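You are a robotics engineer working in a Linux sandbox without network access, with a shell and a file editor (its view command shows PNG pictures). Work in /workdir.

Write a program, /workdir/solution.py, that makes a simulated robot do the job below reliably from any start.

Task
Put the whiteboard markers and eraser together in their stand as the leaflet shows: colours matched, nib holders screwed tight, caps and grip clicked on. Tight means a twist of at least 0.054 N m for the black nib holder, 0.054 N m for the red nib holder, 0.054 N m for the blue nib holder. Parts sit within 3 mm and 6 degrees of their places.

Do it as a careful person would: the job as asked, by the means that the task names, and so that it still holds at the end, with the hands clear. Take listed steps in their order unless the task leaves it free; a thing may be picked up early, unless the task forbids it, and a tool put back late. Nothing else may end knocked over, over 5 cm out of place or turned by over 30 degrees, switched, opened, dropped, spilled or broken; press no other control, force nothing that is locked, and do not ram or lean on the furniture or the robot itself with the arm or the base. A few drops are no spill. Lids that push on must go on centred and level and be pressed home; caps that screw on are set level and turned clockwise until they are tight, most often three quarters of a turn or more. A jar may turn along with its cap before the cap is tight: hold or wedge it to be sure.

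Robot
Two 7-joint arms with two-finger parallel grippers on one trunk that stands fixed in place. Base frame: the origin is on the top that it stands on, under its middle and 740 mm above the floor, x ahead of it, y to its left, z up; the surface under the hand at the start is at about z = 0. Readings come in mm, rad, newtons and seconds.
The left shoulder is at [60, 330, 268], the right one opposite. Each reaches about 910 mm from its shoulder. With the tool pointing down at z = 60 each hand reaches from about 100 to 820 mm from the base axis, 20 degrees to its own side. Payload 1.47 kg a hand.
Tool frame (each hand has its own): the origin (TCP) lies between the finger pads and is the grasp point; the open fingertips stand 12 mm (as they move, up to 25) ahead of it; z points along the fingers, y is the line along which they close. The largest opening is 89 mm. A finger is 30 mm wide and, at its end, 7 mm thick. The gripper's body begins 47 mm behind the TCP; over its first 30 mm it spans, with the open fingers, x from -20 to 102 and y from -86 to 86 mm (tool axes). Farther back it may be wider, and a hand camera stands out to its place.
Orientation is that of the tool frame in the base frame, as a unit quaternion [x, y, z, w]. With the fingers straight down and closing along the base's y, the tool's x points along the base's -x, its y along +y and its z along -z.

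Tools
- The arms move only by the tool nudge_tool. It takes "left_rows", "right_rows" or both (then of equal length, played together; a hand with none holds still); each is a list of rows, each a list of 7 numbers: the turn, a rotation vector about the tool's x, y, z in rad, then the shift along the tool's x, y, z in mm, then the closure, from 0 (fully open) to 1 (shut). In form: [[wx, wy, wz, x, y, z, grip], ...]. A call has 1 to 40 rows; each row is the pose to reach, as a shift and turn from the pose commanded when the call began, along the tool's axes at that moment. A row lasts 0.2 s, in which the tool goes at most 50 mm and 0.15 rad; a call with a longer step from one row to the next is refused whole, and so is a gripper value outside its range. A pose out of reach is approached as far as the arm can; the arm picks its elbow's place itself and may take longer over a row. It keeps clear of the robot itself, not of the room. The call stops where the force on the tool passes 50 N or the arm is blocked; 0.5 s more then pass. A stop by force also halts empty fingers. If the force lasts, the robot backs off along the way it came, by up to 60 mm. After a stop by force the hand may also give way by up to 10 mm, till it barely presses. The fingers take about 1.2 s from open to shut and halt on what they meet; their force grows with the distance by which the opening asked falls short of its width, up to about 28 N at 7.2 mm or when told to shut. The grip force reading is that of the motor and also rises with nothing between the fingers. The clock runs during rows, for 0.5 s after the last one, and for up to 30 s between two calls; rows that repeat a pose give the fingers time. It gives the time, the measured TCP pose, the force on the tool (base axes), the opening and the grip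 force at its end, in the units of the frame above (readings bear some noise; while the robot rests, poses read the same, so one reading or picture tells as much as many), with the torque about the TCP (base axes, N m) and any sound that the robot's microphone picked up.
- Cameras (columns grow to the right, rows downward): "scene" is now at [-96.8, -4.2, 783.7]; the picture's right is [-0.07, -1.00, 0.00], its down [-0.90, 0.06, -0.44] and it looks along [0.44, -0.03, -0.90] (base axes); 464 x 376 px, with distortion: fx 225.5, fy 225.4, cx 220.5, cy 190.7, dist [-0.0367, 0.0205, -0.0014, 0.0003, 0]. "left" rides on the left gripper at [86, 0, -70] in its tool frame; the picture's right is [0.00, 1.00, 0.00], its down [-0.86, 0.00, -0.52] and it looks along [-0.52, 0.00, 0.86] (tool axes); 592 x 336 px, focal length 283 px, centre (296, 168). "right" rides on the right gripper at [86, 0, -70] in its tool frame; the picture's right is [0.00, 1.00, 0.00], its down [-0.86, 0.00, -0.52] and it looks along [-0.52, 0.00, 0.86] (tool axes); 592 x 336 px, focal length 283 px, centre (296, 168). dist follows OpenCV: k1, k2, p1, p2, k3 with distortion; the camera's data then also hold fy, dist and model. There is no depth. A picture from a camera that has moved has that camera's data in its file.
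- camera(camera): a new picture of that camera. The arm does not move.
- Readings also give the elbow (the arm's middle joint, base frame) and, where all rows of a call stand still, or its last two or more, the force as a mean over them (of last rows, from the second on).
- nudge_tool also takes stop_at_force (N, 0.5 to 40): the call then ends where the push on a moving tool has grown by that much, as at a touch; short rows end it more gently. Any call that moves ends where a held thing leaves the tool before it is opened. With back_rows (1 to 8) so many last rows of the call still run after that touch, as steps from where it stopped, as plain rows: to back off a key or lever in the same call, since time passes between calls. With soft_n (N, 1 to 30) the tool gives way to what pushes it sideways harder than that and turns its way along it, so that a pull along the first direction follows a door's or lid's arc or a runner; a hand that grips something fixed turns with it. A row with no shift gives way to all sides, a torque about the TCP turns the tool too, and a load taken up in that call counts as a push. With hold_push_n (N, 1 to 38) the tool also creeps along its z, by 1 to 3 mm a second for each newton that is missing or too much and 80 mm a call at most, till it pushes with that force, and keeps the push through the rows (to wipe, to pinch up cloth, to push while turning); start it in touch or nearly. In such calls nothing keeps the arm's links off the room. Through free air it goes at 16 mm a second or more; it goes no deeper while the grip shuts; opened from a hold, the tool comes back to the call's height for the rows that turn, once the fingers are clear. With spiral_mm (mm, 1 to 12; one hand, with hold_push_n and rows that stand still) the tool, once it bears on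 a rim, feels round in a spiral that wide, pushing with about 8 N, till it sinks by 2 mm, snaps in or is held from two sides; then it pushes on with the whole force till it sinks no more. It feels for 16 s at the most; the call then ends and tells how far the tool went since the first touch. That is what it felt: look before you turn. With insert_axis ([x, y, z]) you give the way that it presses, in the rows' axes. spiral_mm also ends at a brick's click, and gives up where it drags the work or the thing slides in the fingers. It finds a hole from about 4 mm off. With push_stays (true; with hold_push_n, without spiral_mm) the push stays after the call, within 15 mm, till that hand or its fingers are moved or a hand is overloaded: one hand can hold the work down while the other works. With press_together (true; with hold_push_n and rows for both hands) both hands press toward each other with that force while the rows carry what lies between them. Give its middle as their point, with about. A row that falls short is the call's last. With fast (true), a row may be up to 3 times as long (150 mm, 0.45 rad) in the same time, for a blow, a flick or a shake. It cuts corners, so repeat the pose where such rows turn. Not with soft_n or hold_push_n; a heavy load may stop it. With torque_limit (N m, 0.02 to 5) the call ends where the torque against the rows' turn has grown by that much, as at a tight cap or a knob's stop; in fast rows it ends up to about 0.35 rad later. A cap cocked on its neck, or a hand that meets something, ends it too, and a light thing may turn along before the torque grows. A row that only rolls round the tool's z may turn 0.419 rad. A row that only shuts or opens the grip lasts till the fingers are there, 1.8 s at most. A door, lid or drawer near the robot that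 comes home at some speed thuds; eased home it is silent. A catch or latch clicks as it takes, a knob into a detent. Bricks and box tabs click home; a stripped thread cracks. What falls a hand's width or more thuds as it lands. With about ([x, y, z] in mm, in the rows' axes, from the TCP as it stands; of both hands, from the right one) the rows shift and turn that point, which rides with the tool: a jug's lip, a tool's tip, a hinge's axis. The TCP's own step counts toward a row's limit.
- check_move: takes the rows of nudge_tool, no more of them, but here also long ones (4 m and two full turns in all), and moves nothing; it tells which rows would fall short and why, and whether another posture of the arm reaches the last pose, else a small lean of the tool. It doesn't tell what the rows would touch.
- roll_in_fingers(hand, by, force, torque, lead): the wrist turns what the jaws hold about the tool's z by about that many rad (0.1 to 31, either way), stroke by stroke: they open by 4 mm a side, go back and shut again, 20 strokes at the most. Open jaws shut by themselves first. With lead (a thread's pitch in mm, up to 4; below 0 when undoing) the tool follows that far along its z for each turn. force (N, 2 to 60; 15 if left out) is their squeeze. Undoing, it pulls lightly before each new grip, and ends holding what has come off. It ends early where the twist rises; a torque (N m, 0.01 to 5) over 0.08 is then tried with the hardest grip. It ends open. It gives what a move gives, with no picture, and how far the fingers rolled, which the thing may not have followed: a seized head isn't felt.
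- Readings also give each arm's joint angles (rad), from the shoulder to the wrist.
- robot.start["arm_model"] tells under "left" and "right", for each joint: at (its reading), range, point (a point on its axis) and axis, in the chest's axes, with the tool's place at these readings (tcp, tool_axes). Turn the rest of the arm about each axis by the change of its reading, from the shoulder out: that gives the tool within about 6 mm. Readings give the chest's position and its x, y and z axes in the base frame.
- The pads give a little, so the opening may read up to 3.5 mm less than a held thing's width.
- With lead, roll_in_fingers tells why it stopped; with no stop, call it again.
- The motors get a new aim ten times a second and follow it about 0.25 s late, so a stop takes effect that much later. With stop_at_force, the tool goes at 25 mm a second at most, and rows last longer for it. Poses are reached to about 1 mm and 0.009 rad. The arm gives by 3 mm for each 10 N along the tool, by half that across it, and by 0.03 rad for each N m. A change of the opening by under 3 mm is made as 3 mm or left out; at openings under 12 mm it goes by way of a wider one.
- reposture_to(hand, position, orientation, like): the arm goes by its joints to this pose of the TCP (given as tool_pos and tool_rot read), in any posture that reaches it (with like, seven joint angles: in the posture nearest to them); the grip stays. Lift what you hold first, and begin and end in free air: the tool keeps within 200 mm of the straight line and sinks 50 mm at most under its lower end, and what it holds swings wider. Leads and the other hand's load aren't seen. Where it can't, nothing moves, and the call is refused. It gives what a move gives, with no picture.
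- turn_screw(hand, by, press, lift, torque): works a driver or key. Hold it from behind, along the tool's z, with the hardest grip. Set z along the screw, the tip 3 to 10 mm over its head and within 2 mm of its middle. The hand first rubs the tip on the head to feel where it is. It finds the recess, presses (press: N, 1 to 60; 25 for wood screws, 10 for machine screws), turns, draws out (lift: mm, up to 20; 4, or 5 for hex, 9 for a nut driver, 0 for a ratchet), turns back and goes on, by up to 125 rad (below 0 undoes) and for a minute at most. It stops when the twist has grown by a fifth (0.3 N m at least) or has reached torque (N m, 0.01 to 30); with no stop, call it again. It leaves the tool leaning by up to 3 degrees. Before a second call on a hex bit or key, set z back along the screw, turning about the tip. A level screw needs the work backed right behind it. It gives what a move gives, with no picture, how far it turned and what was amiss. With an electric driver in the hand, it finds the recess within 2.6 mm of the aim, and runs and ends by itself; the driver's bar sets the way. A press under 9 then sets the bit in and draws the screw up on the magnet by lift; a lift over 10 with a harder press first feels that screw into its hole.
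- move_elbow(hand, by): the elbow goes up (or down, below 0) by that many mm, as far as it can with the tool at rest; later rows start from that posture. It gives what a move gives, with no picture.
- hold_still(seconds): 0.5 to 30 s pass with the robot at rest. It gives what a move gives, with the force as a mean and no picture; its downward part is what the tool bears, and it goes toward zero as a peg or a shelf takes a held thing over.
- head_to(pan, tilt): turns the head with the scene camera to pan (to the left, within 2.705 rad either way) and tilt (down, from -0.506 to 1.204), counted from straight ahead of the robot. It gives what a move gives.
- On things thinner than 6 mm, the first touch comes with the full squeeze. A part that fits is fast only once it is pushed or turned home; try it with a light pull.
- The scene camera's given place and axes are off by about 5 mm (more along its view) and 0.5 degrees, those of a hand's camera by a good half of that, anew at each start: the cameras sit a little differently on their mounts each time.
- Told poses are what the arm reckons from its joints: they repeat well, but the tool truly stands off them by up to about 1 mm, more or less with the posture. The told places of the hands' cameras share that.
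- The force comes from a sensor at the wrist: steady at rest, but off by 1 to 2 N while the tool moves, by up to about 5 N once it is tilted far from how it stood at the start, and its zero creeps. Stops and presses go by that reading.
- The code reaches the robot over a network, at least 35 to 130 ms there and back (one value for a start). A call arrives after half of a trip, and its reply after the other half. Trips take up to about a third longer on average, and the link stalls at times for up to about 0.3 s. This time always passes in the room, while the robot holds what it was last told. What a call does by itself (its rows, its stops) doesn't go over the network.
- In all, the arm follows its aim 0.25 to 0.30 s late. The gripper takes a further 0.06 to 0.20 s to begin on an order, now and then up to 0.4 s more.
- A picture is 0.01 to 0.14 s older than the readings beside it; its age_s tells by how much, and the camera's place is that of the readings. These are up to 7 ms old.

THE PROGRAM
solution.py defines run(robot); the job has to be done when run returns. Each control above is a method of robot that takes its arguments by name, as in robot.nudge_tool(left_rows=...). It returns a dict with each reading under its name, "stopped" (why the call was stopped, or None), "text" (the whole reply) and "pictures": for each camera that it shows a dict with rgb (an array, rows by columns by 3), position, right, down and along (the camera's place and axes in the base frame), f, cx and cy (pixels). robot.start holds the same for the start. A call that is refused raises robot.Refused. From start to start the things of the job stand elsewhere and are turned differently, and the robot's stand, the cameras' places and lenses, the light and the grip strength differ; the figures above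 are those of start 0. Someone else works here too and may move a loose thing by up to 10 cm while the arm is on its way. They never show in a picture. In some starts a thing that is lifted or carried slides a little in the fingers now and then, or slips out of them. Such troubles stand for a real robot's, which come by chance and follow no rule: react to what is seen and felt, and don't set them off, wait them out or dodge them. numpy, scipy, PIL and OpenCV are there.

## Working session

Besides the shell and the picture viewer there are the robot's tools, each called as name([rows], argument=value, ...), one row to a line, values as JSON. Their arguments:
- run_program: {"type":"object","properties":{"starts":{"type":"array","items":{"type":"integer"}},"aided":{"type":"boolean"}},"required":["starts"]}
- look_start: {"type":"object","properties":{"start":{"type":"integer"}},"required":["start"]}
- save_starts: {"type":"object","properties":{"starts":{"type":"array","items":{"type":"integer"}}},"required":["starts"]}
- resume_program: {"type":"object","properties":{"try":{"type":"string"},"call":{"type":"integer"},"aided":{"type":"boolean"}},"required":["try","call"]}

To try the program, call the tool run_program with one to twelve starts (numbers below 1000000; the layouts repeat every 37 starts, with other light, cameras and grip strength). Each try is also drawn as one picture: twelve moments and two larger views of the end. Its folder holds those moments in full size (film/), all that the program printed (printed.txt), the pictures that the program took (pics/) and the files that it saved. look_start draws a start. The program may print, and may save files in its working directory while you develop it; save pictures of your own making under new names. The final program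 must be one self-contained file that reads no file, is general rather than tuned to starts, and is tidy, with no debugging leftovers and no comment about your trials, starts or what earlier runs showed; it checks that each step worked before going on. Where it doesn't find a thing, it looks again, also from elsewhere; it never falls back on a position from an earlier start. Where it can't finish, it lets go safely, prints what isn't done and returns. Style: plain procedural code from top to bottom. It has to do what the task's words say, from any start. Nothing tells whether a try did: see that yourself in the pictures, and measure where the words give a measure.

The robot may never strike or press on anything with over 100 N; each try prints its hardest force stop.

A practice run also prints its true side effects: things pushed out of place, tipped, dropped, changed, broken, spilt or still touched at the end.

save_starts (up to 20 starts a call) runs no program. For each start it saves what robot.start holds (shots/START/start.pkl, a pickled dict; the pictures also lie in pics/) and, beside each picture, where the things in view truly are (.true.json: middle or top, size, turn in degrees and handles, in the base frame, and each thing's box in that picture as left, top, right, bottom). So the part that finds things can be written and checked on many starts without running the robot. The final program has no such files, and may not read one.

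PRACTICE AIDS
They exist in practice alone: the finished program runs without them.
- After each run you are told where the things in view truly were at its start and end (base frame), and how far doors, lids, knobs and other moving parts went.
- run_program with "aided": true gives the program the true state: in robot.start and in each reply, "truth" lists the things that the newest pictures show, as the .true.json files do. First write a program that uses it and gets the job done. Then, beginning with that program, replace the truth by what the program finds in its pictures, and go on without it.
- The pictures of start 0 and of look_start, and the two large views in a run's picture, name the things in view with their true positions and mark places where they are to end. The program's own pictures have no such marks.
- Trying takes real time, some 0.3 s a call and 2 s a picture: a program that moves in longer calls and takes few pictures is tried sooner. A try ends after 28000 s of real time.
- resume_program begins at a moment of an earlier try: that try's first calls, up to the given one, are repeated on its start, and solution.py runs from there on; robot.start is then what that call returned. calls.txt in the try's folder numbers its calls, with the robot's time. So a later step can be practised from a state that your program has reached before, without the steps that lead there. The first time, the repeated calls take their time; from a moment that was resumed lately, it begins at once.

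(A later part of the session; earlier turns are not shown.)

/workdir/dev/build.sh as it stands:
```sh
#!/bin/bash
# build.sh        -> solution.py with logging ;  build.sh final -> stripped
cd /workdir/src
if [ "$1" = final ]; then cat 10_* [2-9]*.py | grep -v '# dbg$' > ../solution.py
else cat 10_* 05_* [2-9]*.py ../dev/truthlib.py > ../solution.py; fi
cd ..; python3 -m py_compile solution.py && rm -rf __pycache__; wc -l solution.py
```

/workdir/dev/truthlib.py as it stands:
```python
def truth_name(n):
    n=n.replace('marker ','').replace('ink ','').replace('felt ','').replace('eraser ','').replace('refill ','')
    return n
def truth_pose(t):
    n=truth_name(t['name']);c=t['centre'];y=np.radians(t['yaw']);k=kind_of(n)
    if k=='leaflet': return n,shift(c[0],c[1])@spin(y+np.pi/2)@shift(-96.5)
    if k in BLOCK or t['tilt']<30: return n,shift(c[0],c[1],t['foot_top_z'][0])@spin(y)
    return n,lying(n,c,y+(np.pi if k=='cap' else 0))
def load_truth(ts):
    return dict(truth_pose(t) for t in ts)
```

```bash
cd /workdir; cat src/45_recognition.py
```

```text
# ------------------------------------------------------------------------------------ recognition

def lose_track(name, keep_in_rack=False):
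    trust.pop(name, None)
    if name in things:
        last_seen[name] = things.pop(name)[:3, 3]
    if name in seated:
        seated.remove(name)
    if name in racked and not keep_in_rack:
        racked.remove(name)


def range_of(view, points):
    return np.linalg.norm(points - view["pose"][:3, 3], axis=-1)


def beside(view, names):
    """The pixels that show neither these things, nor the robot, nor what it holds."""
    pieces = [piece for name in names if name in things for piece in body_of(name)]
    pieces += [piece for hand, (name, grasp) in held.items() for piece in body_of(name, tool_of(hand) @ grasp)]
    return view["seen"] * (1 - covered(view, pieces, 3))


def well_seen(view, cells):
    """Whether a small part on each of these spots of the table would have been found."""
    seen = beside(view, ["stand", "rack", "leaflet"] + seated + racked)
    around = [sample(seen, project(view, cells + offset)[None])[0] > 0.9 for offset in box((-12, 12), (-12, 12), [0])]
    return np.all(around, 0) & (range_of(view, cells) < FAR)


def is_bare(view, point):
    """Whether a picture shows nothing but wood round a spot of the table."""
    around = covered(view, [rings([(0, 55)], *point[:2])]) * beside(view, [])
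    note("   bare", "%.3f" % ((around * (view["maps"]["wood"] < 0.2)).sum() / (around.sum() + 1)), around.sum())  # dbg
    return (around * (view["maps"]["wood"] < 0.2)).sum() <= 0.06 * around.sum()


def place_holder(name, pose):
    """Note where the stand or the rack is, and with it all that stands in it."""
    things[name] = pose
    for part in seated if name == "stand" else []:
        things[part] = seat_of(part) if part in done else waiting_pose_of(part)
    for part in racked if name == "rack" else []:
        things[part] = slot_of(part)


def template_of(name):
    """Points by which the stand or the rack is told from all else: colour, x, y, z, weight."""
    top = BLOCK[name][2]
    if name == "stand":
        template = [(hue, x + dx, LABEL_ROW, top, 2) for hue, (x, _) in SOCKETS.items() for dx in (-8, 0, 8)]
        template += [("light", x, y, top, 0.7) for x in (-143, -91, -33, 25, 143) for y in (-30, 0, 30)]
        return template + [("wood", x, y, top, 0.4) for x in (-120, -40, 40, 120) for y in (-75, 75)]
    template = []
    for part, (x, y) in slots.items():
        if part not in racked:
            template += [("dark", x, y, top, 1)] + [("wood", x + dx, y, top, 0.25) for dx in (-20, 20)]
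        elif kind_of(part) == "barrel":
            template += [("any", x, y, z, 0.6) for z in (55, 75, 90)] + [("wood", x + dx, y, 90, 0.5) for dx in (-26, 26)]
        else:
            template += [("light", x, y, 90, 2)] + [("wood", x + dx, y, 90, 0.5) for dx in (-20, 20)]
    return template


def match_holder(view, name, pose):
    """Fit the stand or the rack to a picture: its pose, how well its edges and its colours agree, the share in sight."""
    seen = beside(view, seated + (racked if name == "stand" else []))
    shapes = [shape_of(name)]
    if name == "stand":  # its sides may be lit as brightly as its top
        shapes.append([("plain", body_of(name, np.eye(4)))] + shapes[0][1:])
    fits = [fit(view, shape, pose, pose, (10, 10, 0, 0, 0, 0.1), seen, (12, 8, 5, 3, 2, 2)) for shape in shapes]
    pose, support, sight = max(fits, key=lambda found: found[1])
    template = template_of(name)
    pixels = project(view, carry(pose, [point[1:4] for point in template]))[None]
    weights = sample(seen, pixels)[0] * [point[4] for point in template]
    evidence = [sample(view["maps"][point[0]], pixels)[0, i] for i, point in enumerate(template)]
    return pose, support, (weights @ evidence + 1) / (weights.sum() + 1), sight


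def steepness(view, point):
    return (view["pose"][2, 3] - point[2]) / range_of(view, point)


def follow_holder(view, name):
    """Bring the place of the stand or the rack up to date, or give it up where the picture tells against it."""
    believed, top = things[name], carry(things[name], (0, 0, BLOCK[name][2]))
    pose, support, agreement, sight = match_holder(view, name, believed)
    change = (inverse(believed) @ pose)[:2, 3]  # dbg
    if sight > 0.05: note("   follow", name, change, "%.1f" % np.degrees(turn_between(believed, pose)[2]), "sup %.2f agr %.2f sight %.2f r %.0f steep %.2f" % (support, agreement, sight, range_of(view, top), steepness(view, top)))  # dbg
    away, steep = range_of(view, top), steepness(view, top)
    if sight < (0.1 if away < 260 and steep > 0.8 and support > 0.85 else 0.2) or away > FAR or steep < 0.3:
        return
    if support > (0.45 if agreement > 0.8 else 0.55) and agreement > 0.7:
        if (away < NEAR and steep > 0.55) or distance(pose, believed) > 6:
            place_holder(name, pose)
    elif is_needed(name) and sight > 0.3 and (support < 0.3 or agreement < (0.7 if sight > 0.5 and away < NEAR else 0.6)):
        note("lost", name)  # dbg
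        lose_track(name)
        for part in racked if name == "rack" else []:
            lose_track(part, keep_in_rack=True)
            tints.pop(slots[part], None)


def leaflet_foot():
    return carry(things["leaflet"], box([0], np.linspace(-1, 1, 5) * LEAFLET_WIDTH / 2, [0]))


def follow_leaflet(view):
    """Bring the leaflet's place up to date where a picture shows a good part of its edge from near by."""
    believed = things["leaflet"]
    if range_of(view, leaflet_foot()).min() < NEAR:
        seen = beside(view, [name for name in things if name != "leaflet"])
        pose, support, sight = fit(view, shape_of("leaflet"), believed, believed, (6, 6, 0, 0, 0, 0.02), seen, (12, 8, 5, 3, 2))
        if support > 0.6 and sight > 0.08:
            things["leaflet"] = pose


def find_holders(views):
    """Search the pictures for the stand and the rack, as far as they are missing."""
    for name in missing_holders():
        masked = [dict(view, seen=beside(view, ["leaflet", "stand"])) for view in views]
        score, rough = search(masked, template_of(name), 4, np.radians(np.arange(0, 360, 3)))
        matches = [match_holder(view, name, rough) for view in masked if score > 0.35]
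        matches = [match for match in matches if match[1] > 0.55 and match[2] > 0.75 and match[3] > 0.45]
        note("search", name, "%.2f" % score, rough[:2, 3], [np.round(match[1:], 2) for match in matches])  # dbg
        if matches:
            place_holder(name, max(matches, key=lambda match: match[1] * match[3])[0])
        elif score > 0.5:
            glimpsed[name] = rough[:3, 3] + 40 * UP


def is_needed(holder):
    return holder == "stand" or bool(racked)


def missing_holders():
    return [name for name in ("stand", "rack") if name not in things and is_needed(name)]


def sort_rack(view):
    """Tell which part stands in which slot: of a row, the red one looks reddest and the blue one bluest."""
    for part in racked:
        shaft = rings([(z, thickness_of(part) / 2 - 1) for z in ((68, 84) if kind_of(part) == "barrel" else (45, 80))])
        top = [carry(things[part], rings(WHITE_END))] if kind_of(part) == "cartridge" else []
        mine = covered(view, [carry(things[part], shaft)]) * (1 - covered(view, top, 2))
        mine *= beside(view, [other for other in racked if other != part])
        tints[slots[part]] = tints.get(slots[part], 1.0) + (view["rgb"] * mine[..., None]).sum((0, 1))
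    for kind in RACK_ROWS:
        parts = [part for part in racked if kind_of(part) == kind]
        places = [slots[part] for part in parts]
        likeness = [[np.log(tints[place]) @ TINT[colour_of(part)] for place in places] for part in parts]
        if parts:
            slots.update((parts[i], places[j]) for i, j in zip(*linear_sum_assignment(likeness, maximize=True)))
    place_holder("rack", things["rack"])


def top_of(name):
    return body_of(name)[0][1::2]


def table_sight(view):
    """The pixels that show the table; near its edge, the wood tells just how far it goes."""
    pixels = np.stack(np.meshgrid(*map(np.arange, view["seen"].shape[::-1])), -1)
    spots, spanned = on_level(view, pixels, 10), np.zeros(view["seen"].shape, np.uint8)
    wood = pixels[(view["maps"]["wood"] > 0.7) & over_table(spots, -10)]
    if len(wood):
        cv2.fillConvexPoly(spanned, cv2.convexHull(wood.astype(np.int32)), 1)
    return spanned | over_table(spots, 25)


def free_sight(view):
    """The pixels in which a loose part may show: the table, the stand's and the rack's bare tops, colour on their sides."""
    seen = beside(view, ["stand", "rack"]) * table_sight(view)
    for name in ("stand", "rack"):
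        if name in things:
            marks = [carry(things[name], piece) for _, pieces in shape_of(name)[name == "stand":] for piece in pieces]
            marks += [carry(things[name], rings([(BLOCK[name][2], SOCKET_RADIUS)], *spot)) for spot in SOCKETS.values() if name == "stand"]
            faces = np.maximum(covered(view, [top_of(name)]), covered(view, body_of(name), 3) * view["vivid"])
            seen = np.maximum(seen, faces * (1 - covered(view, marks, 3)))
    if "leaflet" in things:
        margin = LEAFLET_MARGIN * (range_of(view, leaflet_foot()).min() < NEAR)
        printed = np.maximum(body_of("leaflet", np.eye(4))[0], (margin, -np.inf, 0))
        seen *= 1 - covered(view, [carry(things["leaflet"], printed)], 3)
    on_pad = view["vivid"] * beside(view, [name for name in seated + racked if name != "pad"])
    return seen * np.maximum(beside(view, seated + racked), on_pad)


def patch_of(view, name, pose):
    return covered(view, [carry(pose, piece) for piece in shape_of(name)[0][1]])


def overlap(patch, blob, seen):
    """How well a patch and a blob agree; the blob's half-sure pixels may lie inside the patch or outside."""
    return (patch * np.minimum(2 * blob, 1)).sum() / ((patch * seen).sum() + ((1 - patch) * ramp(blob, 0.5, 1)).sum() + 1)


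def level_at(point):
    """The height of what a loose part would rest on at a spot."""
    for name in ["pad"] * ("pad" in seated) + ["stand", "rack"]:
        if name in things and (abs(carry(inverse(things[name]), point)[:2]) < np.array(BLOCK[name][:2]) / 2 - 2).all():
            return ENTRANCE["grip"] if name == "pad" else BLOCK[name][2]
    return 0.0


def centre_of(mask):
    moments = cv2.moments(mask)
    return np.array([moments["m10"], moments["m01"]]) / max(moments["m00"], 1e-6)


def pale(view):
    return view["maps"]["plain"] * (1 - view["maps"]["dark"])


def paleness(view, patch):
    return (patch * pale(view)).sum() / (patch.sum() + 1)


def has_band(view, pose):
    """Whether a picture shows the white label of a barrel at the pose."""
    return paleness(view, covered(view, [carry(pose, rings([(z, 8) for z in BAND]))])) > 0.35


def explain(view, seen, blob, name):
    """The resting pose in which a part looks most like a blob, and how like: (score, pose)."""
    pixel = centre_of(blob)
    level = level_at(on_level(view, pixel, BLOCK["stand"][2] + 6))
    point = on_level(view, pixel, level + 10)
    if not 0.3 < blob.sum() / (patch_of(view, name, shift(z=level) @ lying(name, point, 0)).sum() + 1) < 3:
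        return 0, None
    guesses = []
    headings = ALL_ROUND[:12] if kind_of(name) in ("cap", "pad", "grip") else ALL_ROUND
    poses = [lying(name, point, heading) for heading in headings] + [standing(point)]
    if name in BLOCK and name in let_go_at:
        poses += [pose for heading in headings for pose in ways_to_rest(name, point, heading)[2:4]]
    for pose in poses:
        aim = on_level(view, pixel, level + middle_of(name, pose)[2])
        pose = shift(*(aim - middle_of(name, pose))) @ pose
        for _ in range(2):
            pose = shift(*(aim - on_level(view, centre_of(patch_of(view, name, pose) * seen), aim[2]))) @ pose
        guesses.append((overlap(patch_of(view, name, pose), blob, seen), pose))
    found = [(0, None)]
    guesses = [guess for guess in guesses if guess[0] > 0.5 and (kind_of(name) != "barrel" or has_band(view, guess[1]))]
    for _, pose in sorted(guesses, key=lambda guess: -guess[0])[:4]:
        pose, support, sight = fit_on_table(view, shape_of(name), pose, middle_of(name, pose), seen, (4, 3, 2, 2))
        found.append((overlap(patch_of(view, name, pose), blob, seen) * (0.5 + 0.5 * support) * (sight > 0.7), pose))
    return max(found, key=lambda guess: guess[0])


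def sightings(view, seen, names):
    """Those loose parts, all of one colour, that a picture shows: name -> (pose, how well it is seen)."""
    if not names:
        return {}
    kernel, colour = np.ones((3, 3), np.uint8), view["maps"][colour_of(names[0])] * seen
    colour = cv2.morphologyEx(cv2.morphologyEx(colour, cv2.MORPH_OPEN, kernel), cv2.MORPH_CLOSE, kernel) * seen
    count, labels, boxes, centres = cv2.connectedComponentsWithStats((colour > 0.35).astype(np.uint8))
    blobs = []
    for label in np.flatnonzero(boxes[1:, 4] > 40) + 1:
        point, blob = on_level(view, centres[label], 10), np.pad(labels == label, 3).astype(np.uint8)
        rim = cv2.dilate(blob, kernel, iterations=2) - blob
        whole = np.pad(seen, 3)[rim > 0].mean()
        worth = ramp(whole, 0.5, 0.9) * min(NEAR / range_of(view, point), 1) * ramp(steepness(view, point), 0.1, 0.45)
        better_known = any(np.linalg.norm(middle_of(name) - point) < 30 and trust.get(name, 0) > worth
                           for name in names if name in things)
        if whole > 0.55 and range_of(view, point) < FAR + 40 and not better_known:
            blobs.append((colour * cv2.dilate(blob, kernel)[3:-3, 3:-3], worth))
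    if not blobs:
        return {}
    options = [[explain(view, seen, blob, name) for blob, _ in blobs] for name in names]
    least = 0.7 if kind_of(names[0]) in BLOCK else 0.58
    merits = np.array([[max(score - least, 0) for score, _ in row] for row in options])
    SCORES[0] = {names[i]: (merits[i, j] + least, merits[:, j] + least, blobs[j][1]) for i, j in zip(*linear_sum_assignment(merits, maximize=True))}  # dbg
    pairs = zip(*linear_sum_assignment(merits, maximize=True))
    return {names[i]: (options[i][j][1], blobs[j][1] * ramp(options[i][j][0], 0.45, 0.82)) for i, j in pairs if merits[i, j] > 0}


def end_for_end(name, pose):
    """The pose of a part that is turned over on its place, its lower end where the upper one was."""
    return pose @ shift(z=length_of(name)) @ tip_over(np.pi) @ spin(np.pi)


def is_gone(view, seen, name, found):
    """Whether a picture shows the place of a loose part bare, or another part there."""
    patch, middle = patch_of(view, name, things[name]), middle_of(name)
    for other, (pose, worth) in found.items():
        clash = 35 if kind_of(other) == "barrel" else 14 * (worth >= trust.get(name, 0))
        if other != name and np.linalg.norm(middle_of(other, pose) - middle) < clash:
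            return True
    around = covered(view, body_of(name), 6)
    in_sight = (around * seen).sum() > 0.92 * around.sum() and around[1:-1, 1:-1].sum() == around.sum() > 100
    return in_sight and range_of(view, middle) < FAR and (view["maps"][colour_of(name)] * around).sum() < 0.25 * patch.sum()


def taken_by(view, found):
    return covered(view, [piece for name, (pose, _) in found.items() for piece in body_of(name, pose)], 2)


def note_on_end(view, name):
    """A long part may stand on end right below where it left the fingers; tells whether a picture shows it there."""
    pose = shift(z=level_at(let_go_at[name])) @ standing(let_go_at[name])
    seen = beside(view, in_front_of(view, middle_of(name, pose)))
    pose, support, sight = fit_on_table(view, shape_of(name), pose, middle_of(name, pose), seen, (12, 8, 5, 3, 2, 2))
    ON_END[0] = support, sight, 0, is_shown(view, name, pose), pose  # dbg
    if support < 0.24 or sight < 0.6 or not is_shown(view, name, pose):
        return False
    things[name], trust[name], let_go_at[name] = pose, 1, middle_of(name, pose)
    note("   on end", name, OFF(name))  # dbg
    return True


def note_on_stand(view):
    """The pad may have dropped on the stand, from whose grey only its boss tells it."""
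    plane = things["stand"] @ shift(*TRAY, BLOCK["stand"][2] + length_of("pad") + 1)
    if range_of(view, plane[:3, 3]) < NEAR and steepness(view, plane[:3, 3]) > 0.5:
        poses = [plane @ spin(heading) for heading in np.arange(0, np.pi, 0.05)]
        marks = np.array([joint_marks(view, "pad", pose, 65) for pose in poses])
        turn, x, y = np.unravel_index(marks.argmax(), marks.shape)
        if marks.max() > 0.15:
            things["pad"], trust["pad"] = poses[turn] @ shift(x - 65, y - 65, -length_of("pad") - 1), 1
            note("   on stand", "%.2f" % marks.max(), OFF("pad"))  # dbg


def note_parts(view, focus):
    """Bring the places of the loose parts up to date."""
    free, busy = free_sight(view), seated + racked + in_hands()
    on_end = [name for name in slots if name in let_go_at and name not in busy and note_on_end(view, name)]
    free, busy = free * beside(view, on_end), busy + on_end
    if "pad" in let_go_at and "pad" not in busy and ("pad" not in things or level_of("pad") > 30):
        note_on_stand(view)
    tops = covered(view, [top_of(name) for name in ("stand", "rack") if name in things])
    for colour in ("plain", "green") + COLOURS[::-1]:
        names = [name for name in PARTS if colour_of(name) == colour and name not in busy]
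        seen = free * beside(view, ["stand", "leaflet"]) if colour == "plain" else free
        barrel = [name for name in names if kind_of(name) == "barrel"]
        found = sightings(view, seen, barrel)
        found.update(sightings(view, seen * (1 - taken_by(view, found)), [name for name in names if name not in barrel]))
        for name in names:
            open_to = seen * (1 - tops) if name in things and middle_of(name)[2] < 30 else seen
            if name in things and is_gone(view, open_to, name, found):
                note("gone", name, things[name][:3, 3])  # dbg
                lose_track(name)
            if name in found and found[name][1] >= trust.get(name, 0):
                pose, trust[name] = found[name]
                note_part(view, name, pose)
            elif name == focus and name in things:
                pose, support, sight = fit_on_table(view, shape_of(name), things[name], middle_of(name), open_to)
                note("   tracked", name, support, sight)  # dbg
                if support > (0.38 if name in slots else 0.55) and sight > 0.4 and (name not in barrel or has_band(view, pose)):
                    note_part(view, name, pose)
                elif sight > 0.6:
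                    lose_track(name)
        free = free * (1 - taken_by(view, found))


def hollowness(view, name, facing):
    """Above 0 if the end of a cap or a block that faces the camera looks like its lower one, below 0 if like the upper."""
    if name in BLOCK:
        return joint_marks(view, name, facing @ shift(z=-BOSS * (name == "pad")), 3).max() * (-2 if name == "pad" else 2)
    bore, inner, outer = (covered(view, [carry(facing, rings([(0, radius)]))]) > 0 for radius in (5, 7.5, 9.5))
    if abs(facing[2, 2]) > 0.9 or (outer > inner).sum() <= 20 or not bore.any() or view["seen"][outer].mean() < 0.9:
        return 0
    within, rim = (np.median(view["rgb"].sum(2)[patch]) + 1e-3 for patch in (bore, outer > inner))
    return np.log(BORE_SHADE[colour_of(name)] * rim / within)


def note_part(view, name, pose):
    """Take a sighting for true; which way round a cap or a block lies is told by the clearest look at it."""
    reversible = kind_of(name) in ("cap", "pad", "grip")
    if name not in things or np.linalg.norm(middle_of(name, pose) - middle_of(name)) > 20:
        oriented.pop(name, None)
    elif reversible:
        alike = [turned @ spin(turn) for turned in (pose, end_for_end(name, pose)) for turn in (0, np.pi)[:1 + (name in BLOCK)]]
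        pose = max(alike, key=lambda turned: (turned * things[name])[:3, :3].sum(0) @ (name in BLOCK, 0, 1))
    things[name] = pose
    away = range_of(view, middle_of(name))
    end_on = (middle_of(name) - view["pose"][:3, 3]) @ pose[:3, 2] / away
    if reversible and abs(end_on) > 0.5 and away < NEAR:
        facing = pose if end_on > 0 else end_for_end(name, pose)
        sign = hollowness(view, name, facing)
        note("   hollow", name, "%.2f %.2f" % (sign, end_on))  # dbg
        if abs(sign) > max(oriented.get(name, 0), 0.15):
            things[name], oriented[name] = facing if sign > 0 else end_for_end(name, facing), abs(sign)
    note("   noted", name, OFF(name), "r %.0f" % away, "oriented" * (name in oriented), things[name][2, :3] if name in BLOCK else "")  # dbg


def slide_of(view, hand):
    """How far along its length a held block lies from where it is thought to be."""
    name, grasp = held[hand]
    grey = [piece for other in ("stand", "leaflet") if other in things and name == "pad" for piece in body_of(other)]
    seen = view["seen"] * (1 - covered(view, grey, 4))
    patches = {slide: patch_of(view, name, tool_of(hand) @ grasp @ shift(slide)) for slide in range(-72, 73, 3)}
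    blob = view["maps"][colour_of(name)] * seen * np.max(list(patches.values()), 0)
    SHADE[0] = {slide: round(float(overlap(patches[slide], blob, seen)), 2) for slide in patches}  # dbg
    return max(patches, key=lambda slide: overlap(patches[slide], blob, seen) - abs(slide) / 150)


def in_front_of(view, point):
    """The parts in the stand and in the rack that may hide what stands at a point."""
    return [name for name in seated + racked if name in things and range_of(view, middle_of(name)) < range_of(view, point)
            and np.linalg.norm((middle_of(name) - point)[:2]) > 12]


def is_shown(view, name, pose):
    """Whether a picture shows the upper end of a part that stands at the pose; None if it can't tell."""
    kind, middle = kind_of(name), middle_of(name, pose)
    if kind == "pad":
        mark = joint_marks(view, name, pose @ shift(z=length_of(name) + BOSS), 2).max()
        note("   shown", name, "%.2f" % mark)  # dbg
        return None if abs(mark) < 0.075 or range_of(view, middle) > NEAR else bool(mark > 0)
    low = length_of(name) - 18
    ends = [np.maximum(piece, (-99, -99, low)) * (0.8, 0.8, 1) for piece in body_of(name, np.eye(4)) if piece[:, 2].max() > low]
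    patch = covered(view, [carry(pose, piece) for piece in ([rings(IN_MOUTH)] if kind == "cartridge" else ends)])
    alike = [other for other in seated + racked if other != name and colour_of(other) == colour_of(name)]
    seen = patch * beside(view, in_front_of(view, middle) + ([] if kind == "cartridge" else alike))
    if kind == "cap":  # its flat top may glare
        seen *= 1 - covered(view, [carry(pose, rings([(length_of(name), 10.5)]))], 1) * pale(view)
    if seen.sum() < max(0.4 * patch.sum(), 25) or range_of(view, middle) > NEAR or patch[1:-1, 1:-1].sum() < patch.sum():
        return None
    share = paleness(view, seen) if kind == "cartridge" else (seen * view["maps"][colour_of(name)]).sum() / seen.sum()
    note("   shown", name, "%.2f" % share)  # dbg
    least = 0.8 if kind == "grip" else 0.5
    return None if abs(share - least) < 0.3 * (1 - least) else bool(share > least)


def note_returns(view):
    """A part that went missing over its slot or its seat may have dropped in there."""
    for name in [name for name in PARTS if name in last_seen and name not in [*things, *racked, *in_hands()]]:
        homes = [(racked, slot_of(name))] if name in slots and "rack" in things else []
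        if RESTS_ON[name] in done + ["stand"] and name not in BLOCK:
            homes.append((seated, waiting_pose_of(name)))
        for company, pose in homes:
            if np.linalg.norm((last_seen[name] - pose[:3, 3])[:2]) < 40 and name not in things and is_shown(view, name, pose):
                note("returned", name, pose[:3, 3])  # dbg
                company.append(name)
                things[name] = pose


def take_stock(views, focus=None):
    """Bring what is known of the things up to date with the last of these pictures."""
    for name in [name for name in ("stand", "rack") if name in things]:
        follow_holder(views[-1], name)
    find_holders(views)
    if "leaflet" in things:
        follow_leaflet(views[-1])
    if racked and "rack" in things:
        sort_rack(views[-1])
    if not missing_holders():
        note_returns(views[-1])
        note_parts(views[-1], focus)
```

```bash
cd /workdir; dev/build.sh; python -c "import ast;ast.parse(open('solution.py').read())"
```

```text
2354 solution.py
```

run_program(starts=[821,824,830,831,832,834,835,838,844,846,847,848], aided=true)

```text
start 821: the program ran to its end; ended at 1191 s after 764 calls; force stops 0; side effects: none; picture: runs/059_start821/film.png
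truly, at the start (base frame, mm): marker stand middle [318.0, 179.0, 18.0], turned -171.0 degrees; black marker barrel middle [189.0, 358.0, 48.0], turned -64.0 degrees; black ink cartridge middle [264.0, 334.0, 49.0], turned -64.0 degrees; red marker barrel middle [213.0, 309.0, 48.0], turned -64.0 degrees; red ink cartridge middle [215.0, 432.0, 49.0], turned -64.0 degrees; blue marker barrel middle [165.0, 408.0, 48.0], turned -64.0 degrees; blue ink cartridge middle [240.0, 383.0, 49.0], turned -64.0 degrees; felt pad middle [387.0, -40.0, 9.0], turned 163.0 degrees; black nib holder middle [314.0, -262.0, 9.0], turned 146.0 degrees; black marker cap middle [143.0, -71.0, 11.0], turned -151.0 degrees; red nib holder middle [433.0, 70.0, 9.0], turned -2.0 degrees; red marker cap middle [294.0, -153.0, 11.0], turned 138.0 degrees; blue nib holder middle [327.0, 51.0, 9.0], turned 29.0 degrees; blue marker cap middle [152.0, 81.0, 11.0], turned 12.0 degrees; eraser grip middle [390.0, -159.0, 10.0], turned 128.0 degrees; leaflet middle [620.0, 47.0, 133.0], turned -82.0 degrees
truly, at the end (base frame, mm): marker stand middle [318.0, 179.0, 18.0], turned -172.0 degrees; black marker barrel middle [438.0, 189.0, 51.0], turned 59.0 degrees; red marker barrel middle [380.0, 180.0, 51.0], turned 103.0 degrees; blue marker barrel middle [323.0, 172.0, 51.0], turned 15.0 degrees; felt pad middle [231.0, 165.0, 40.0], turned -171.0 degrees; black marker cap middle [438.0, 189.0, 123.0], turned -112.0 degrees; red nib holder middle [380.0, 180.0, 110.0], turned 35.0 degrees; red marker cap middle [380.0, 180.0, 123.0], turned -52.0 degrees; blue nib holder middle [323.0, 172.0, 110.0], turned 69.0 degrees; blue marker cap middle [323.0, 172.0, 123.0], turned -60.0 degrees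; eraser grip middle [231.0, 165.0, 55.0], turned -171.0 degrees
The markers and the eraser are together in their stand.

start 824: the program ran to its end; ended at 1101 s after 760 calls; force stops 0; side effects: none; picture: runs/059_start824/film.png
truly, at the start (base frame, mm): marker stand middle [269.0, -17.0, 18.0], turned -96.0 degrees; black marker barrel middle [284.0, 238.0, 48.0], turned -58.0 degrees; black ink cartridge middle [361.0, 221.0, 49.0], turned -58.0 degrees; red marker barrel middle [314.0, 191.0, 48.0], turned -58.0 degrees; red ink cartridge middle [303.0, 314.0, 49.0], turned -58.0 degrees; blue marker barrel middle [255.0, 284.0, 48.0], turned -58.0 degrees; blue ink cartridge middle [332.0, 268.0, 49.0], turned -58.0 degrees; felt pad middle [396.0, 84.0, 9.0], turned 38.0 degrees; black nib holder middle [205.0, -241.0, 9.0], turned -40.0 degrees; black marker cap middle [343.0, -228.0, 11.0], turned -88.0 degrees; red nib holder middle [273.0, -305.0, 9.0], turned -89.0 degrees; red marker cap middle [124.0, -161.0, 11.0], turned -165.0 degrees; blue nib holder middle [164.0, -60.0, 9.0], turned 137.0 degrees; blue marker cap middle [456.0, -169.0, 11.0], turned 157.0 degrees; eraser grip middle [395.0, -405.0, 10.0], turned -46.0 degrees; leaflet middle [594.0, 91.0, 133.0], turned -90.0 degrees
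truly, at the end (base frame, mm): marker stand middle [269.0, -17.0, 18.0], turned -96.0 degrees; black marker barrel middle [289.0, 101.0, 51.0], turned 112.0 degrees; red marker barrel middle [283.0, 44.0, 51.0], turned 88.0 degrees; blue marker barrel middle [277.0, -14.0, 51.0], turned 149.0 degrees; felt pad middle [261.0, -104.0, 40.0], turned -96.0 degrees; black marker cap middle [289.0, 101.0, 123.0], turned -42.0 degrees; red marker cap middle [283.0, 44.0, 123.0], turned -154.0 degrees; blue nib holder middle [277.0, -14.0, 110.0], turned 166.0 degrees; blue marker cap middle [277.0, -14.0, 123.0], turned 157.0 degrees; eraser grip middle [261.0, -104.0, 55.0], turned -96.0 degrees
The markers and the eraser are together in their stand.

start 830: the program ran to its end; ended at 1084 s after 667 calls; force stops 0; side effects: none; picture: runs/059_start830/film.png
truly, at the start (base frame, mm): marker stand middle [192.0, -29.0, 18.0], turned 133.0 degrees; black marker barrel middle [385.0, 165.0, 48.0], turned -82.0 degrees; black ink cartridge middle [449.0, 119.0, 49.0], turned -82.0 degrees; red marker barrel middle [393.0, 111.0, 48.0], turned -82.0 degrees; red ink cartridge middle [433.0, 228.0, 49.0], turned -82.0 degrees; blue marker barrel middle [377.0, 220.0, 48.0], turned -82.0 degrees; blue ink cartridge middle [441.0, 173.0, 49.0], turned -82.0 degrees; felt pad middle [432.0, -143.0, 9.0], turned 69.0 degrees; black marker cap middle [382.0, -271.0, 11.0], turned 101.0 degrees; red nib holder middle [251.0, -411.0, 9.0], turned -70.0 degrees; red marker cap middle [449.0, -259.0, 11.0], turned 179.0 degrees; blue nib holder middle [302.0, -262.0, 9.0], turned 118.0 degrees; blue marker cap middle [293.0, -351.0, 11.0], turned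 -173.0 degrees; eraser grip middle [371.0, -478.0, 10.0], turned 42.0 degrees; leaflet middle [599.0, 55.0, 133.0], turned -88.0 degrees; refill rack middle [413.0, 169.0, 15.0], turned -82.0 degrees
truly, at the end (base frame, mm): marker stand middle [192.0, -28.0, 18.0], turned 133.0 degrees; black marker barrel middle [268.0, -121.0, 51.0], turned 90.0 degrees; red marker barrel middle [229.0, -79.0, 51.0], turned 82.0 degrees; blue marker barrel middle [189.0, -37.0, 51.0], turned 71.0 degrees; felt pad middle [131.0, 35.0, 40.0], turned 133.0 degrees; black marker cap middle [268.0, -121.0, 123.0], turned 116.0 degrees; red nib holder middle [229.0, -79.0, 110.0], turned -31.0 degrees; red marker cap middle [229.0, -79.0, 123.0], turned 128.0 degrees; blue nib holder middle [189.0, -37.0, 110.0], turned -119.0 degrees; blue marker cap middle [189.0, -37.0, 123.0], turned 5.0 degrees; eraser grip middle [131.0, 35.0, 55.0], turned 133.0 degrees
The markers and the eraser are together in their stand.

start 831: the program ran to its end; ended at 1274 s after 826 calls; force stops 0; side effects: none; picture: runs/059_start831/film.png
truly, at the start (base frame, mm): marker stand middle [271.0, -41.0, 18.0], turned 80.0 degrees; black marker barrel middle [241.0, 268.0, 48.0], turned -73.0 degrees; black ink cartridge middle [311.0, 232.0, 49.0], turned -73.0 degrees; red marker barrel middle [257.0, 216.0, 48.0], turned -73.0 degrees; red ink cartridge middle [278.0, 337.0, 49.0], turned -73.0 degrees; blue marker barrel middle [225.0, 321.0, 48.0], turned -73.0 degrees; blue ink cartridge middle [295.0, 285.0, 49.0], turned -73.0 degrees; felt pad middle [408.0, 0.0, 9.0], turned -2.0 degrees; black nib holder middle [173.0, -287.0, 9.0], turned -48.0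 degrees; black marker cap middle [347.0, -279.0, 11.0], turned 164.0 degrees; red nib holder middle [52.0, -194.0, 9.0], turned -89.0 degrees; red marker cap middle [106.0, -23.0, 11.0], turned -132.0 degrees; blue nib holder middle [167.0, -224.0, 9.0], turned -125.0 degrees; blue marker cap middle [319.0, -339.0, 11.0], turned 88.0 degrees; eraser grip middle [491.0, -218.0, 10.0], turned 46.0 degrees; leaflet middle [630.0, 89.0, 133.0], turned -79.0 degrees
truly, at the end (base frame, mm): marker stand middle [270.0, -44.0, 18.0], turned 80.0 degrees; black marker barrel middle [242.0, -161.0, 51.0], turned -67.0 degrees; red marker barrel middle [252.0, -104.0, 51.0], turned 100.0 degrees; blue marker barrel middle [261.0, -46.0, 51.0], turned 142.0 degrees; felt pad middle [285.0, 42.0, 40.0], turned 80.0 degrees; black nib holder middle [242.0, -161.0, 110.0], turned -84.0 degrees; black marker cap middle [242.0, -161.0, 123.0], turned 1.0 degrees; red nib holder middle [252.0, -104.0, 110.0], turned -171.0 degrees; red marker cap middle [252.0, -104.0, 123.0], turned 140.0 degrees; blue nib holder middle [261.0, -46.0, 110.0], turned 145.0 degrees; blue marker cap middle [261.0, -46.0, 123.0], turned 155.0 degrees; eraser grip middle [285.0, 42.0, 55.0], turned 80.0 degrees
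The markers and the eraser are together in their stand.

start 832: the program ran to its end; ended at 1081 s after 724 calls; force stops 0; side effects: none; picture: runs/059_start832/film.png
truly, at the start (base frame, mm): marker stand middle [287.0, 88.0, 18.0], turned -82.0 degrees; black marker barrel middle [330.0, 410.0, 48.0], turned -60.0 degrees; black ink cartridge middle [406.0, 391.0, 49.0], turned -60.0 degrees; red marker barrel middle [358.0, 363.0, 48.0], turned -60.0 degrees; blue ink cartridge middle [378.0, 439.0, 49.0], turned -60.0 degrees; felt pad middle [399.0, -54.0, 9.0], turned 74.0 degrees; black nib holder middle [187.0, -32.0, 9.0], turned 118.0 degrees; black marker cap middle [508.0, -232.0, 11.0], turned 152.0 degrees; red nib holder middle [183.0, -182.0, 9.0], turned -46.0 degrees; red marker cap middle [318.0, -113.0, 11.0], turned -111.0 degrees; blue nib holder middle [392.0, 185.0, 9.0], turned 148.0 degrees; blue marker cap middle [404.0, 35.0, 11.0], turned -75.0 degrees; eraser grip middle [138.0, 124.0, 10.0], turned -143.0 degrees; refill rack middle [354.0, 424.0, 15.0], turned -60.0 degrees; leaflet middle [620.0, 109.0, 133.0], turned -102.0 degrees
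truly, at the end (base frame, mm): marker stand middle [287.0, 88.0, 18.0], turned -82.0 degrees; black marker barrel middle [279.0, 208.0, 51.0], turned 159.0 degrees; red marker barrel middle [286.0, 150.0, 51.0], turned 107.0 degrees; blue marker barrel middle [294.0, 93.0, 51.0], turned 87.0 degrees; felt pad middle [299.0, 0.0, 40.0], turned 98.0 degrees; black marker cap middle [279.0, 208.0, 123.0], turned -178.0 degrees; red nib holder middle [286.0, 150.0, 110.0], turned 64.0 degrees; red marker cap middle [286.0, 150.0, 123.0], turned 166.0 degrees; blue nib holder middle [294.0, 93.0, 110.0], turned 159.0 degrees; blue marker cap middle [294.0, 93.0, 123.0], turned -45.0 degrees; eraser grip middle [299.0, 0.0, 55.0], turned 97.0 degrees
The markers and the eraser are together in their stand.

start 834: the program ran to its end; ended at 1052 s after 693 calls; force stops 0; side effects: none; picture: runs/059_start834/film.png
truly, at the start (base frame, mm): marker stand middle [306.0, 43.0, 18.0], turned -94.0 degrees; black marker barrel middle [315.0, 407.0, 48.0], turned -95.0 degrees; black ink cartridge middle [366.0, 348.0, 49.0], turned -95.0 degrees; red marker barrel middle [310.0, 353.0, 48.0], turned -95.0 degrees; red ink cartridge middle [375.0, 458.0, 49.0], turned -95.0 degrees; blue marker barrel middle [319.0, 462.0, 48.0], turned -95.0 degrees; blue ink cartridge middle [371.0, 403.0, 49.0], turned -95.0 degrees; felt pad middle [178.0, 25.0, 9.0], turned -135.0 degrees; black nib holder middle [413.0, -13.0, 9.0], turned -69.0 degrees; black marker cap middle [273.0, -321.0, 11.0], turned -169.0 degrees; red nib holder middle [190.0, 213.0, 9.0], turned -38.0 degrees; red marker cap middle [537.0, -224.0, 11.0], turned -133.0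 degrees; blue nib holder middle [307.0, -248.0, 9.0], turned 90.0 degrees; blue marker cap middle [174.0, -251.0, 11.0], turned 135.0 degrees; eraser grip middle [425.0, -152.0, 10.0], turned -153.0 degrees; refill rack middle [343.0, 405.0, 15.0], turned -95.0 degrees
truly, at the end (base frame, mm): marker stand middle [306.0, 42.0, 18.0], turned -94.0 degrees; black marker barrel middle [323.0, 162.0, 51.0], turned -39.0 degrees; red marker barrel middle [319.0, 104.0, 51.0], turned 71.0 degrees; blue marker barrel middle [314.0, 46.0, 51.0], turned 51.0 degrees; felt pad middle [300.0, -45.0, 40.0], turned -94.0 degrees; black marker cap middle [323.0, 162.0, 123.0], turned -21.0 degrees; red marker cap middle [319.0, 104.0, 123.0], turned -35.0 degrees; blue nib holder middle [314.0, 46.0, 110.0], turned 140.0 degrees; blue marker cap middle [314.0, 46.0, 123.0], turned 161.0 degrees; eraser grip middle [300.0, -45.0, 55.0], turned -94.0 degrees
The markers and the eraser are together in their stand.

start 835: the program ran to its end; ended at 992 s after 667 calls; force stops 0; side effects: none; picture: runs/059_start835/film.png
truly, at the start (base frame, mm): marker stand middle [273.0, 163.0, 18.0], turned 13.0 degrees; black marker barrel middle [284.0, 341.0, 48.0], turned -82.0 degrees; black ink cartridge middle [348.0, 295.0, 49.0], turned -82.0 degrees; red marker barrel middle [292.0, 287.0, 48.0], turned -82.0 degrees; red ink cartridge middle [332.0, 404.0, 49.0], turned -82.0 degrees; blue ink cartridge middle [340.0, 349.0, 49.0], turned -82.0 degrees; felt pad middle [313.0, 12.0, 9.0], turned 161.0 degrees; black nib holder middle [433.0, -281.0, 9.0], turned 164.0 degrees; black marker cap middle [429.0, 38.0, 11.0], turned -43.0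 degrees; red nib holder middle [179.0, -109.0, 9.0], turned -123.0 degrees; red marker cap middle [329.0, -206.0, 11.0], turned -170.0 degrees; blue nib holder middle [256.0, -251.0, 9.0], turned -58.0 degrees; blue marker cap middle [482.0, -127.0, 11.0], turned -38.0 degrees; eraser grip middle [351.0, -106.0, 10.0], turned -162.0 degrees; refill rack middle [312.0, 345.0, 15.0], turned -82.0 degrees; leaflet middle [599.0, 198.0, 133.0], turned -94.0 degrees
truly, at the end (base frame, mm): marker stand middle [274.0, 160.0, 18.0], turned 14.0 degrees; black marker barrel middle [156.0, 139.0, 51.0], turned -168.0 degrees; red marker barrel middle [212.0, 153.0, 51.0], turned 113.0 degrees; red ink cartridge middle [212.0, 153.0, 56.0], turned 52.0 degrees; blue marker barrel middle [269.0, 167.0, 51.0], turned 89.0 degrees; black nib holder middle [156.0, 139.0, 110.0], turned -177.0 degrees; black marker cap middle [156.0, 139.0, 123.0], turned -47.0 degrees; red nib holder middle [212.0, 153.0, 110.0], turned -154.0 degrees; red marker cap middle [212.0, 153.0, 123.0], turned -46.0 degrees; blue marker cap middle [269.0, 167.0, 123.0], turned -46.0 degrees; eraser grip middle [359.0, 181.0, 55.0], turned -166.0 degrees
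The markers and the eraser are together in their stand.

start 838: the program ran to its end; ended at 1110 s after 715 calls; force stops 0; side effects: none; picture: runs/059_start838/film.png
truly, at the start (base frame, mm): marker stand middle [174.0, -92.0, 18.0], turned -91.0 degrees; black marker barrel middle [329.0, 145.0, 48.0], turned -124.0 degrees; black ink cartridge middle [346.0, 68.0, 49.0], turned -124.0 degrees; red marker barrel middle [299.0, 99.0, 48.0], turned -124.0 degrees; red ink cartridge middle [406.0, 160.0, 49.0], turned -124.0 degrees; blue marker barrel middle [360.0, 190.0, 48.0], turned -124.0 degrees; blue ink cartridge middle [376.0, 114.0, 49.0], turned -124.0 degrees; felt pad middle [268.0, -419.0, 9.0], turned 12.0 degrees; black nib holder middle [422.0, -380.0, 9.0], turned -87.0 degrees; black marker cap middle [425.0, -285.0, 11.0], turned -171.0 degrees; red nib holder middle [377.0, -82.0, 9.0], turned 161.0 degrees; blue nib holder middle [343.0, -196.0, 9.0], turned 124.0 degrees; blue marker cap middle [349.0, -317.0, 11.0], turned -153.0 degrees; eraser grip middle [462.0, -536.0, 10.0], turned -12.0 degrees; refill rack middle [353.0, 129.0, 15.0], turned -124.0 degrees; leaflet middle [621.0, -117.0, 133.0], turned -99.0 degrees
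truly, at the end (base frame, mm): marker stand middle [174.0, -92.0, 18.0], turned -91.0 degrees; black marker barrel middle [183.0, 28.0, 51.0], turned 40.0 degrees; red marker barrel middle [183.0, -30.0, 51.0], turned 58.0 degrees; blue marker barrel middle [182.0, -88.0, 51.0], turned 13.0 degrees; felt pad middle [174.0, -179.0, 40.0], turned 89.0 degrees; black nib holder middle [183.0, 28.0, 110.0], turned 145.0 degrees; black marker cap middle [183.0, 28.0, 123.0], turned -19.0 degrees; red nib holder middle [183.0, -30.0, 110.0], turned -169.0 degrees; red marker cap middle [183.0, -30.0, 123.0], turned 3.0 degrees; blue marker cap middle [182.0, -88.0, 123.0], turned -7.0 degrees; eraser grip middle [174.0, -179.0, 55.0], turned -91.0 degrees
The markers and the eraser are together in their stand.

start 844: the program ran to its end; ended at 1379 s after 828 calls; force stops 0; side effects: none; picture: runs/059_start844/film.png
truly, at the start (base frame, mm): marker stand middle [83.0, 155.0, 18.0], turned 24.0 degrees; felt pad middle [203.0, -339.0, 9.0], turned -66.0 degrees; black nib holder middle [205.0, -78.0, 9.0], turned -110.0 degrees; black marker cap middle [79.0, -43.0, 11.0], turned -148.0 degrees; red nib holder middle [3.0, -224.0, 9.0], turned -174.0 degrees; red marker cap middle [193.0, -232.0, 11.0], turned 155.0 degrees; blue nib holder middle [275.0, -120.0, 9.0], turned -131.0 degrees; blue marker cap middle [261.0, -10.0, 11.0], turned -6.0 degrees; eraser grip middle [83.0, -133.0, 10.0], turned 54.0 degrees; leaflet middle [431.0, 178.0, 133.0], turned -89.0 degrees; refill rack middle [222.0, 413.0, 15.0], turned -87.0 degrees
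truly, at the end (base frame, mm): marker stand middle [83.0, 155.0, 18.0], turned 24.0 degrees; red marker barrel middle [23.0, 137.0, 51.0], turned 159.0 degrees; blue marker barrel middle [76.0, 161.0, 51.0], turned -172.0 degrees; felt pad middle [164.0, 190.0, 40.0], turned 24.0 degrees; black marker cap middle [-30.0, 113.0, 123.0], turned -171.0 degrees; red marker cap middle [23.0, 137.0, 123.0], turned -50.0 degrees; blue marker cap middle [76.0, 161.0, 123.0], turned -21.0 degrees; eraser grip middle [164.0, 190.0, 55.0], turned -156.0 degrees
The markers and the eraser are together in their stand.

start 846: the program ran to its end; ended at 1015 s after 640 calls; force stops 0; side effects: none; picture: runs/059_start846/film.png
truly, at the start (base frame, mm): marker stand middle [275.0, -50.0, 18.0], turned -90.0 degrees; black marker barrel middle [286.0, 220.0, 48.0], turned -56.0 degrees; black ink cartridge middle [364.0, 206.0, 49.0], turned -56.0 degrees; red marker barrel middle [317.0, 175.0, 48.0], turned -56.0 degrees; red ink cartridge middle [302.0, 297.0, 49.0], turned -56.0 degrees; blue marker barrel middle [256.0, 266.0, 48.0], turned -56.0 degrees; blue ink cartridge middle [333.0, 251.0, 49.0], turned -56.0 degrees; felt pad middle [390.0, -249.0, 9.0], turned -132.0 degrees; black nib holder middle [149.0, -212.0, 9.0], turned 164.0 degrees; black marker cap middle [154.0, -39.0, 11.0], turned -131.0 degrees; red nib holder middle [425.0, -46.0, 9.0], turned 115.0 degrees; red marker cap middle [392.0, -121.0, 11.0], turned -63.0 degrees; blue nib holder middle [92.0, -60.0, 9.0], turned -86.0 degrees; blue marker cap middle [364.0, 46.0, 11.0], turned 124.0 degrees; eraser grip middle [360.0, -412.0, 10.0], turned 31.0 degrees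; refill rack middle [310.0, 236.0, 15.0], turned -56.0 degrees
truly, at the end (base frame, mm): marker stand middle [276.0, -52.0, 18.0], turned -91.0 degrees; black marker barrel middle [286.0, 67.0, 51.0], turned 154.0 degrees; red marker barrel middle [285.0, 9.0, 51.0], turned 118.0 degrees; blue marker barrel middle [284.0, -48.0, 51.0], turned 128.0 degrees; felt pad middle [276.0, -140.0, 40.0], turned -91.0 degrees; black marker cap middle [286.0, 67.0, 123.0], turned -35.0 degrees; red nib holder middle [285.0, 9.0, 110.0], turned 163.0 degrees; red marker cap middle [285.0, 9.0, 123.0], turned -32.0 degrees; blue nib holder middle [284.0, -48.0, 110.0], turned 58.0 degrees; blue marker cap middle [284.0, -48.0, 123.0], turned 162.0 degrees; eraser grip middle [276.0, -140.0, 55.0], turned 89.0 degrees
The markers and the eraser are together in their stand.

start 847: the program ran to its end; ended at 1147 s after 774 calls; force stops 0; side effects: none; picture: runs/059_start847/film.png
truly, at the start (base frame, mm): marker stand middle [218.0, 138.0, 18.0], turned -178.0 degrees; black marker barrel middle [213.0, 314.0, 48.0], turned -94.0 degrees; black ink cartridge middle [265.0, 255.0, 49.0], turned -94.0 degrees; red marker barrel middle [209.0, 259.0, 48.0], turned -94.0 degrees; red ink cartridge middle [273.0, 365.0, 49.0], turned -94.0 degrees; blue marker barrel middle [217.0, 369.0, 48.0], turned -94.0 degrees; blue ink cartridge middle [269.0, 310.0, 49.0], turned -94.0 degrees; felt pad middle [264.0, 10.0, 9.0], turned -16.0 degrees; black nib holder middle [320.0, -407.0, 9.0], turned 18.0 degrees; black marker cap middle [329.0, -337.0, 11.0], turned 83.0 degrees; red nib holder middle [295.0, -224.0, 9.0], turned -58.0 degrees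; red marker cap middle [335.0, -166.0, 11.0], turned 77.0 degrees; blue nib holder middle [251.0, -74.0, 9.0], turned 8.0 degrees; blue marker cap middle [338.0, -107.0, 11.0], turned 11.0 degrees; eraser grip middle [206.0, -335.0, 10.0], turned 77.0 degrees; leaflet middle [587.0, -53.0, 133.0], turned -79.0 degrees
truly, at the end (base frame, mm): marker stand middle [218.0, 137.0, 18.0], turned -178.0 degrees; black marker barrel middle [338.0, 133.0, 51.0], turned 50.0 degrees; red marker barrel middle [280.0, 132.0, 51.0], turned 79.0 degrees; blue marker barrel middle [223.0, 129.0, 51.0], turned 79.0 degrees; felt pad middle [131.0, 134.0, 40.0], turned 2.0 degrees; black nib holder middle [338.0, 133.0, 110.0], turned 120.0 degrees; black marker cap middle [338.0, 133.0, 123.0], turned -73.0 degrees; red marker cap middle [280.0, 132.0, 123.0], turned -14.0 degrees; blue marker cap middle [223.0, 129.0, 123.0], turned -137.0 degrees; eraser grip middle [131.0, 134.0, 55.0], turned -178.0 degrees
The markers and the eraser are together in their stand.

start 848: the program ran to its end; ended at 1370 s after 879 calls; force stops 0; side effects: none; picture: runs/059_start848/film.png
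truly, at the start (base frame, mm): marker stand middle [200.0, -194.0, 18.0], turned 106.0 degrees; black marker barrel middle [143.0, 159.0, 48.0], turned -84.0 degrees; black ink cartridge middle [205.0, 110.0, 49.0], turned -84.0 degrees; red marker barrel middle [149.0, 104.0, 48.0], turned -84.0 degrees; red ink cartridge middle [193.0, 219.0, 49.0], turned -84.0 degrees; blue marker barrel middle [137.0, 213.0, 48.0], turned -84.0 degrees; blue ink cartridge middle [199.0, 165.0, 49.0], turned -84.0 degrees; felt pad middle [359.0, -60.0, 9.0], turned 159.0 degrees; black nib holder middle [370.0, -292.0, 9.0], turned 93.0 degrees; black marker cap middle [268.0, -443.0, 11.0], turned -62.0 degrees; red nib holder middle [206.0, -404.0, 9.0], turned 10.0 degrees; red marker cap middle [138.0, -407.0, 11.0], turned -158.0 degrees; blue nib holder middle [446.0, -261.0, 9.0], turned 4.0 degrees; blue marker cap middle [330.0, -568.0, 11.0], turned 63.0 degrees; eraser grip middle [410.0, -439.0, 10.0], turned 149.0 degrees; leaflet middle [599.0, -215.0, 133.0], turned -90.0 degrees
truly, at the end (base frame, mm): marker stand middle [200.0, -194.0, 18.0], turned 106.0 degrees; black marker barrel middle [226.0, -312.0, 51.0], turned -50.0 degrees; red marker barrel middle [210.0, -256.0, 51.0], turned -6.0 degrees; blue marker barrel middle [194.0, -200.0, 51.0], turned -39.0 degrees; felt pad middle [176.0, -109.0, 40.0], turned -74.0 degrees; black marker cap middle [226.0, -312.0, 123.0], turned 35.0 degrees; red marker cap middle [210.0, -256.0, 123.0], turned 45.0 degrees; blue nib holder middle [194.0, -200.0, 110.0], turned -128.0 degrees; blue marker cap middle [194.0, -200.0, 123.0], turned 105.0 degrees; eraser grip middle [176.0, -109.0, 55.0], turned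 -74.0 degrees
The markers and the eraser are together in their stand.
```

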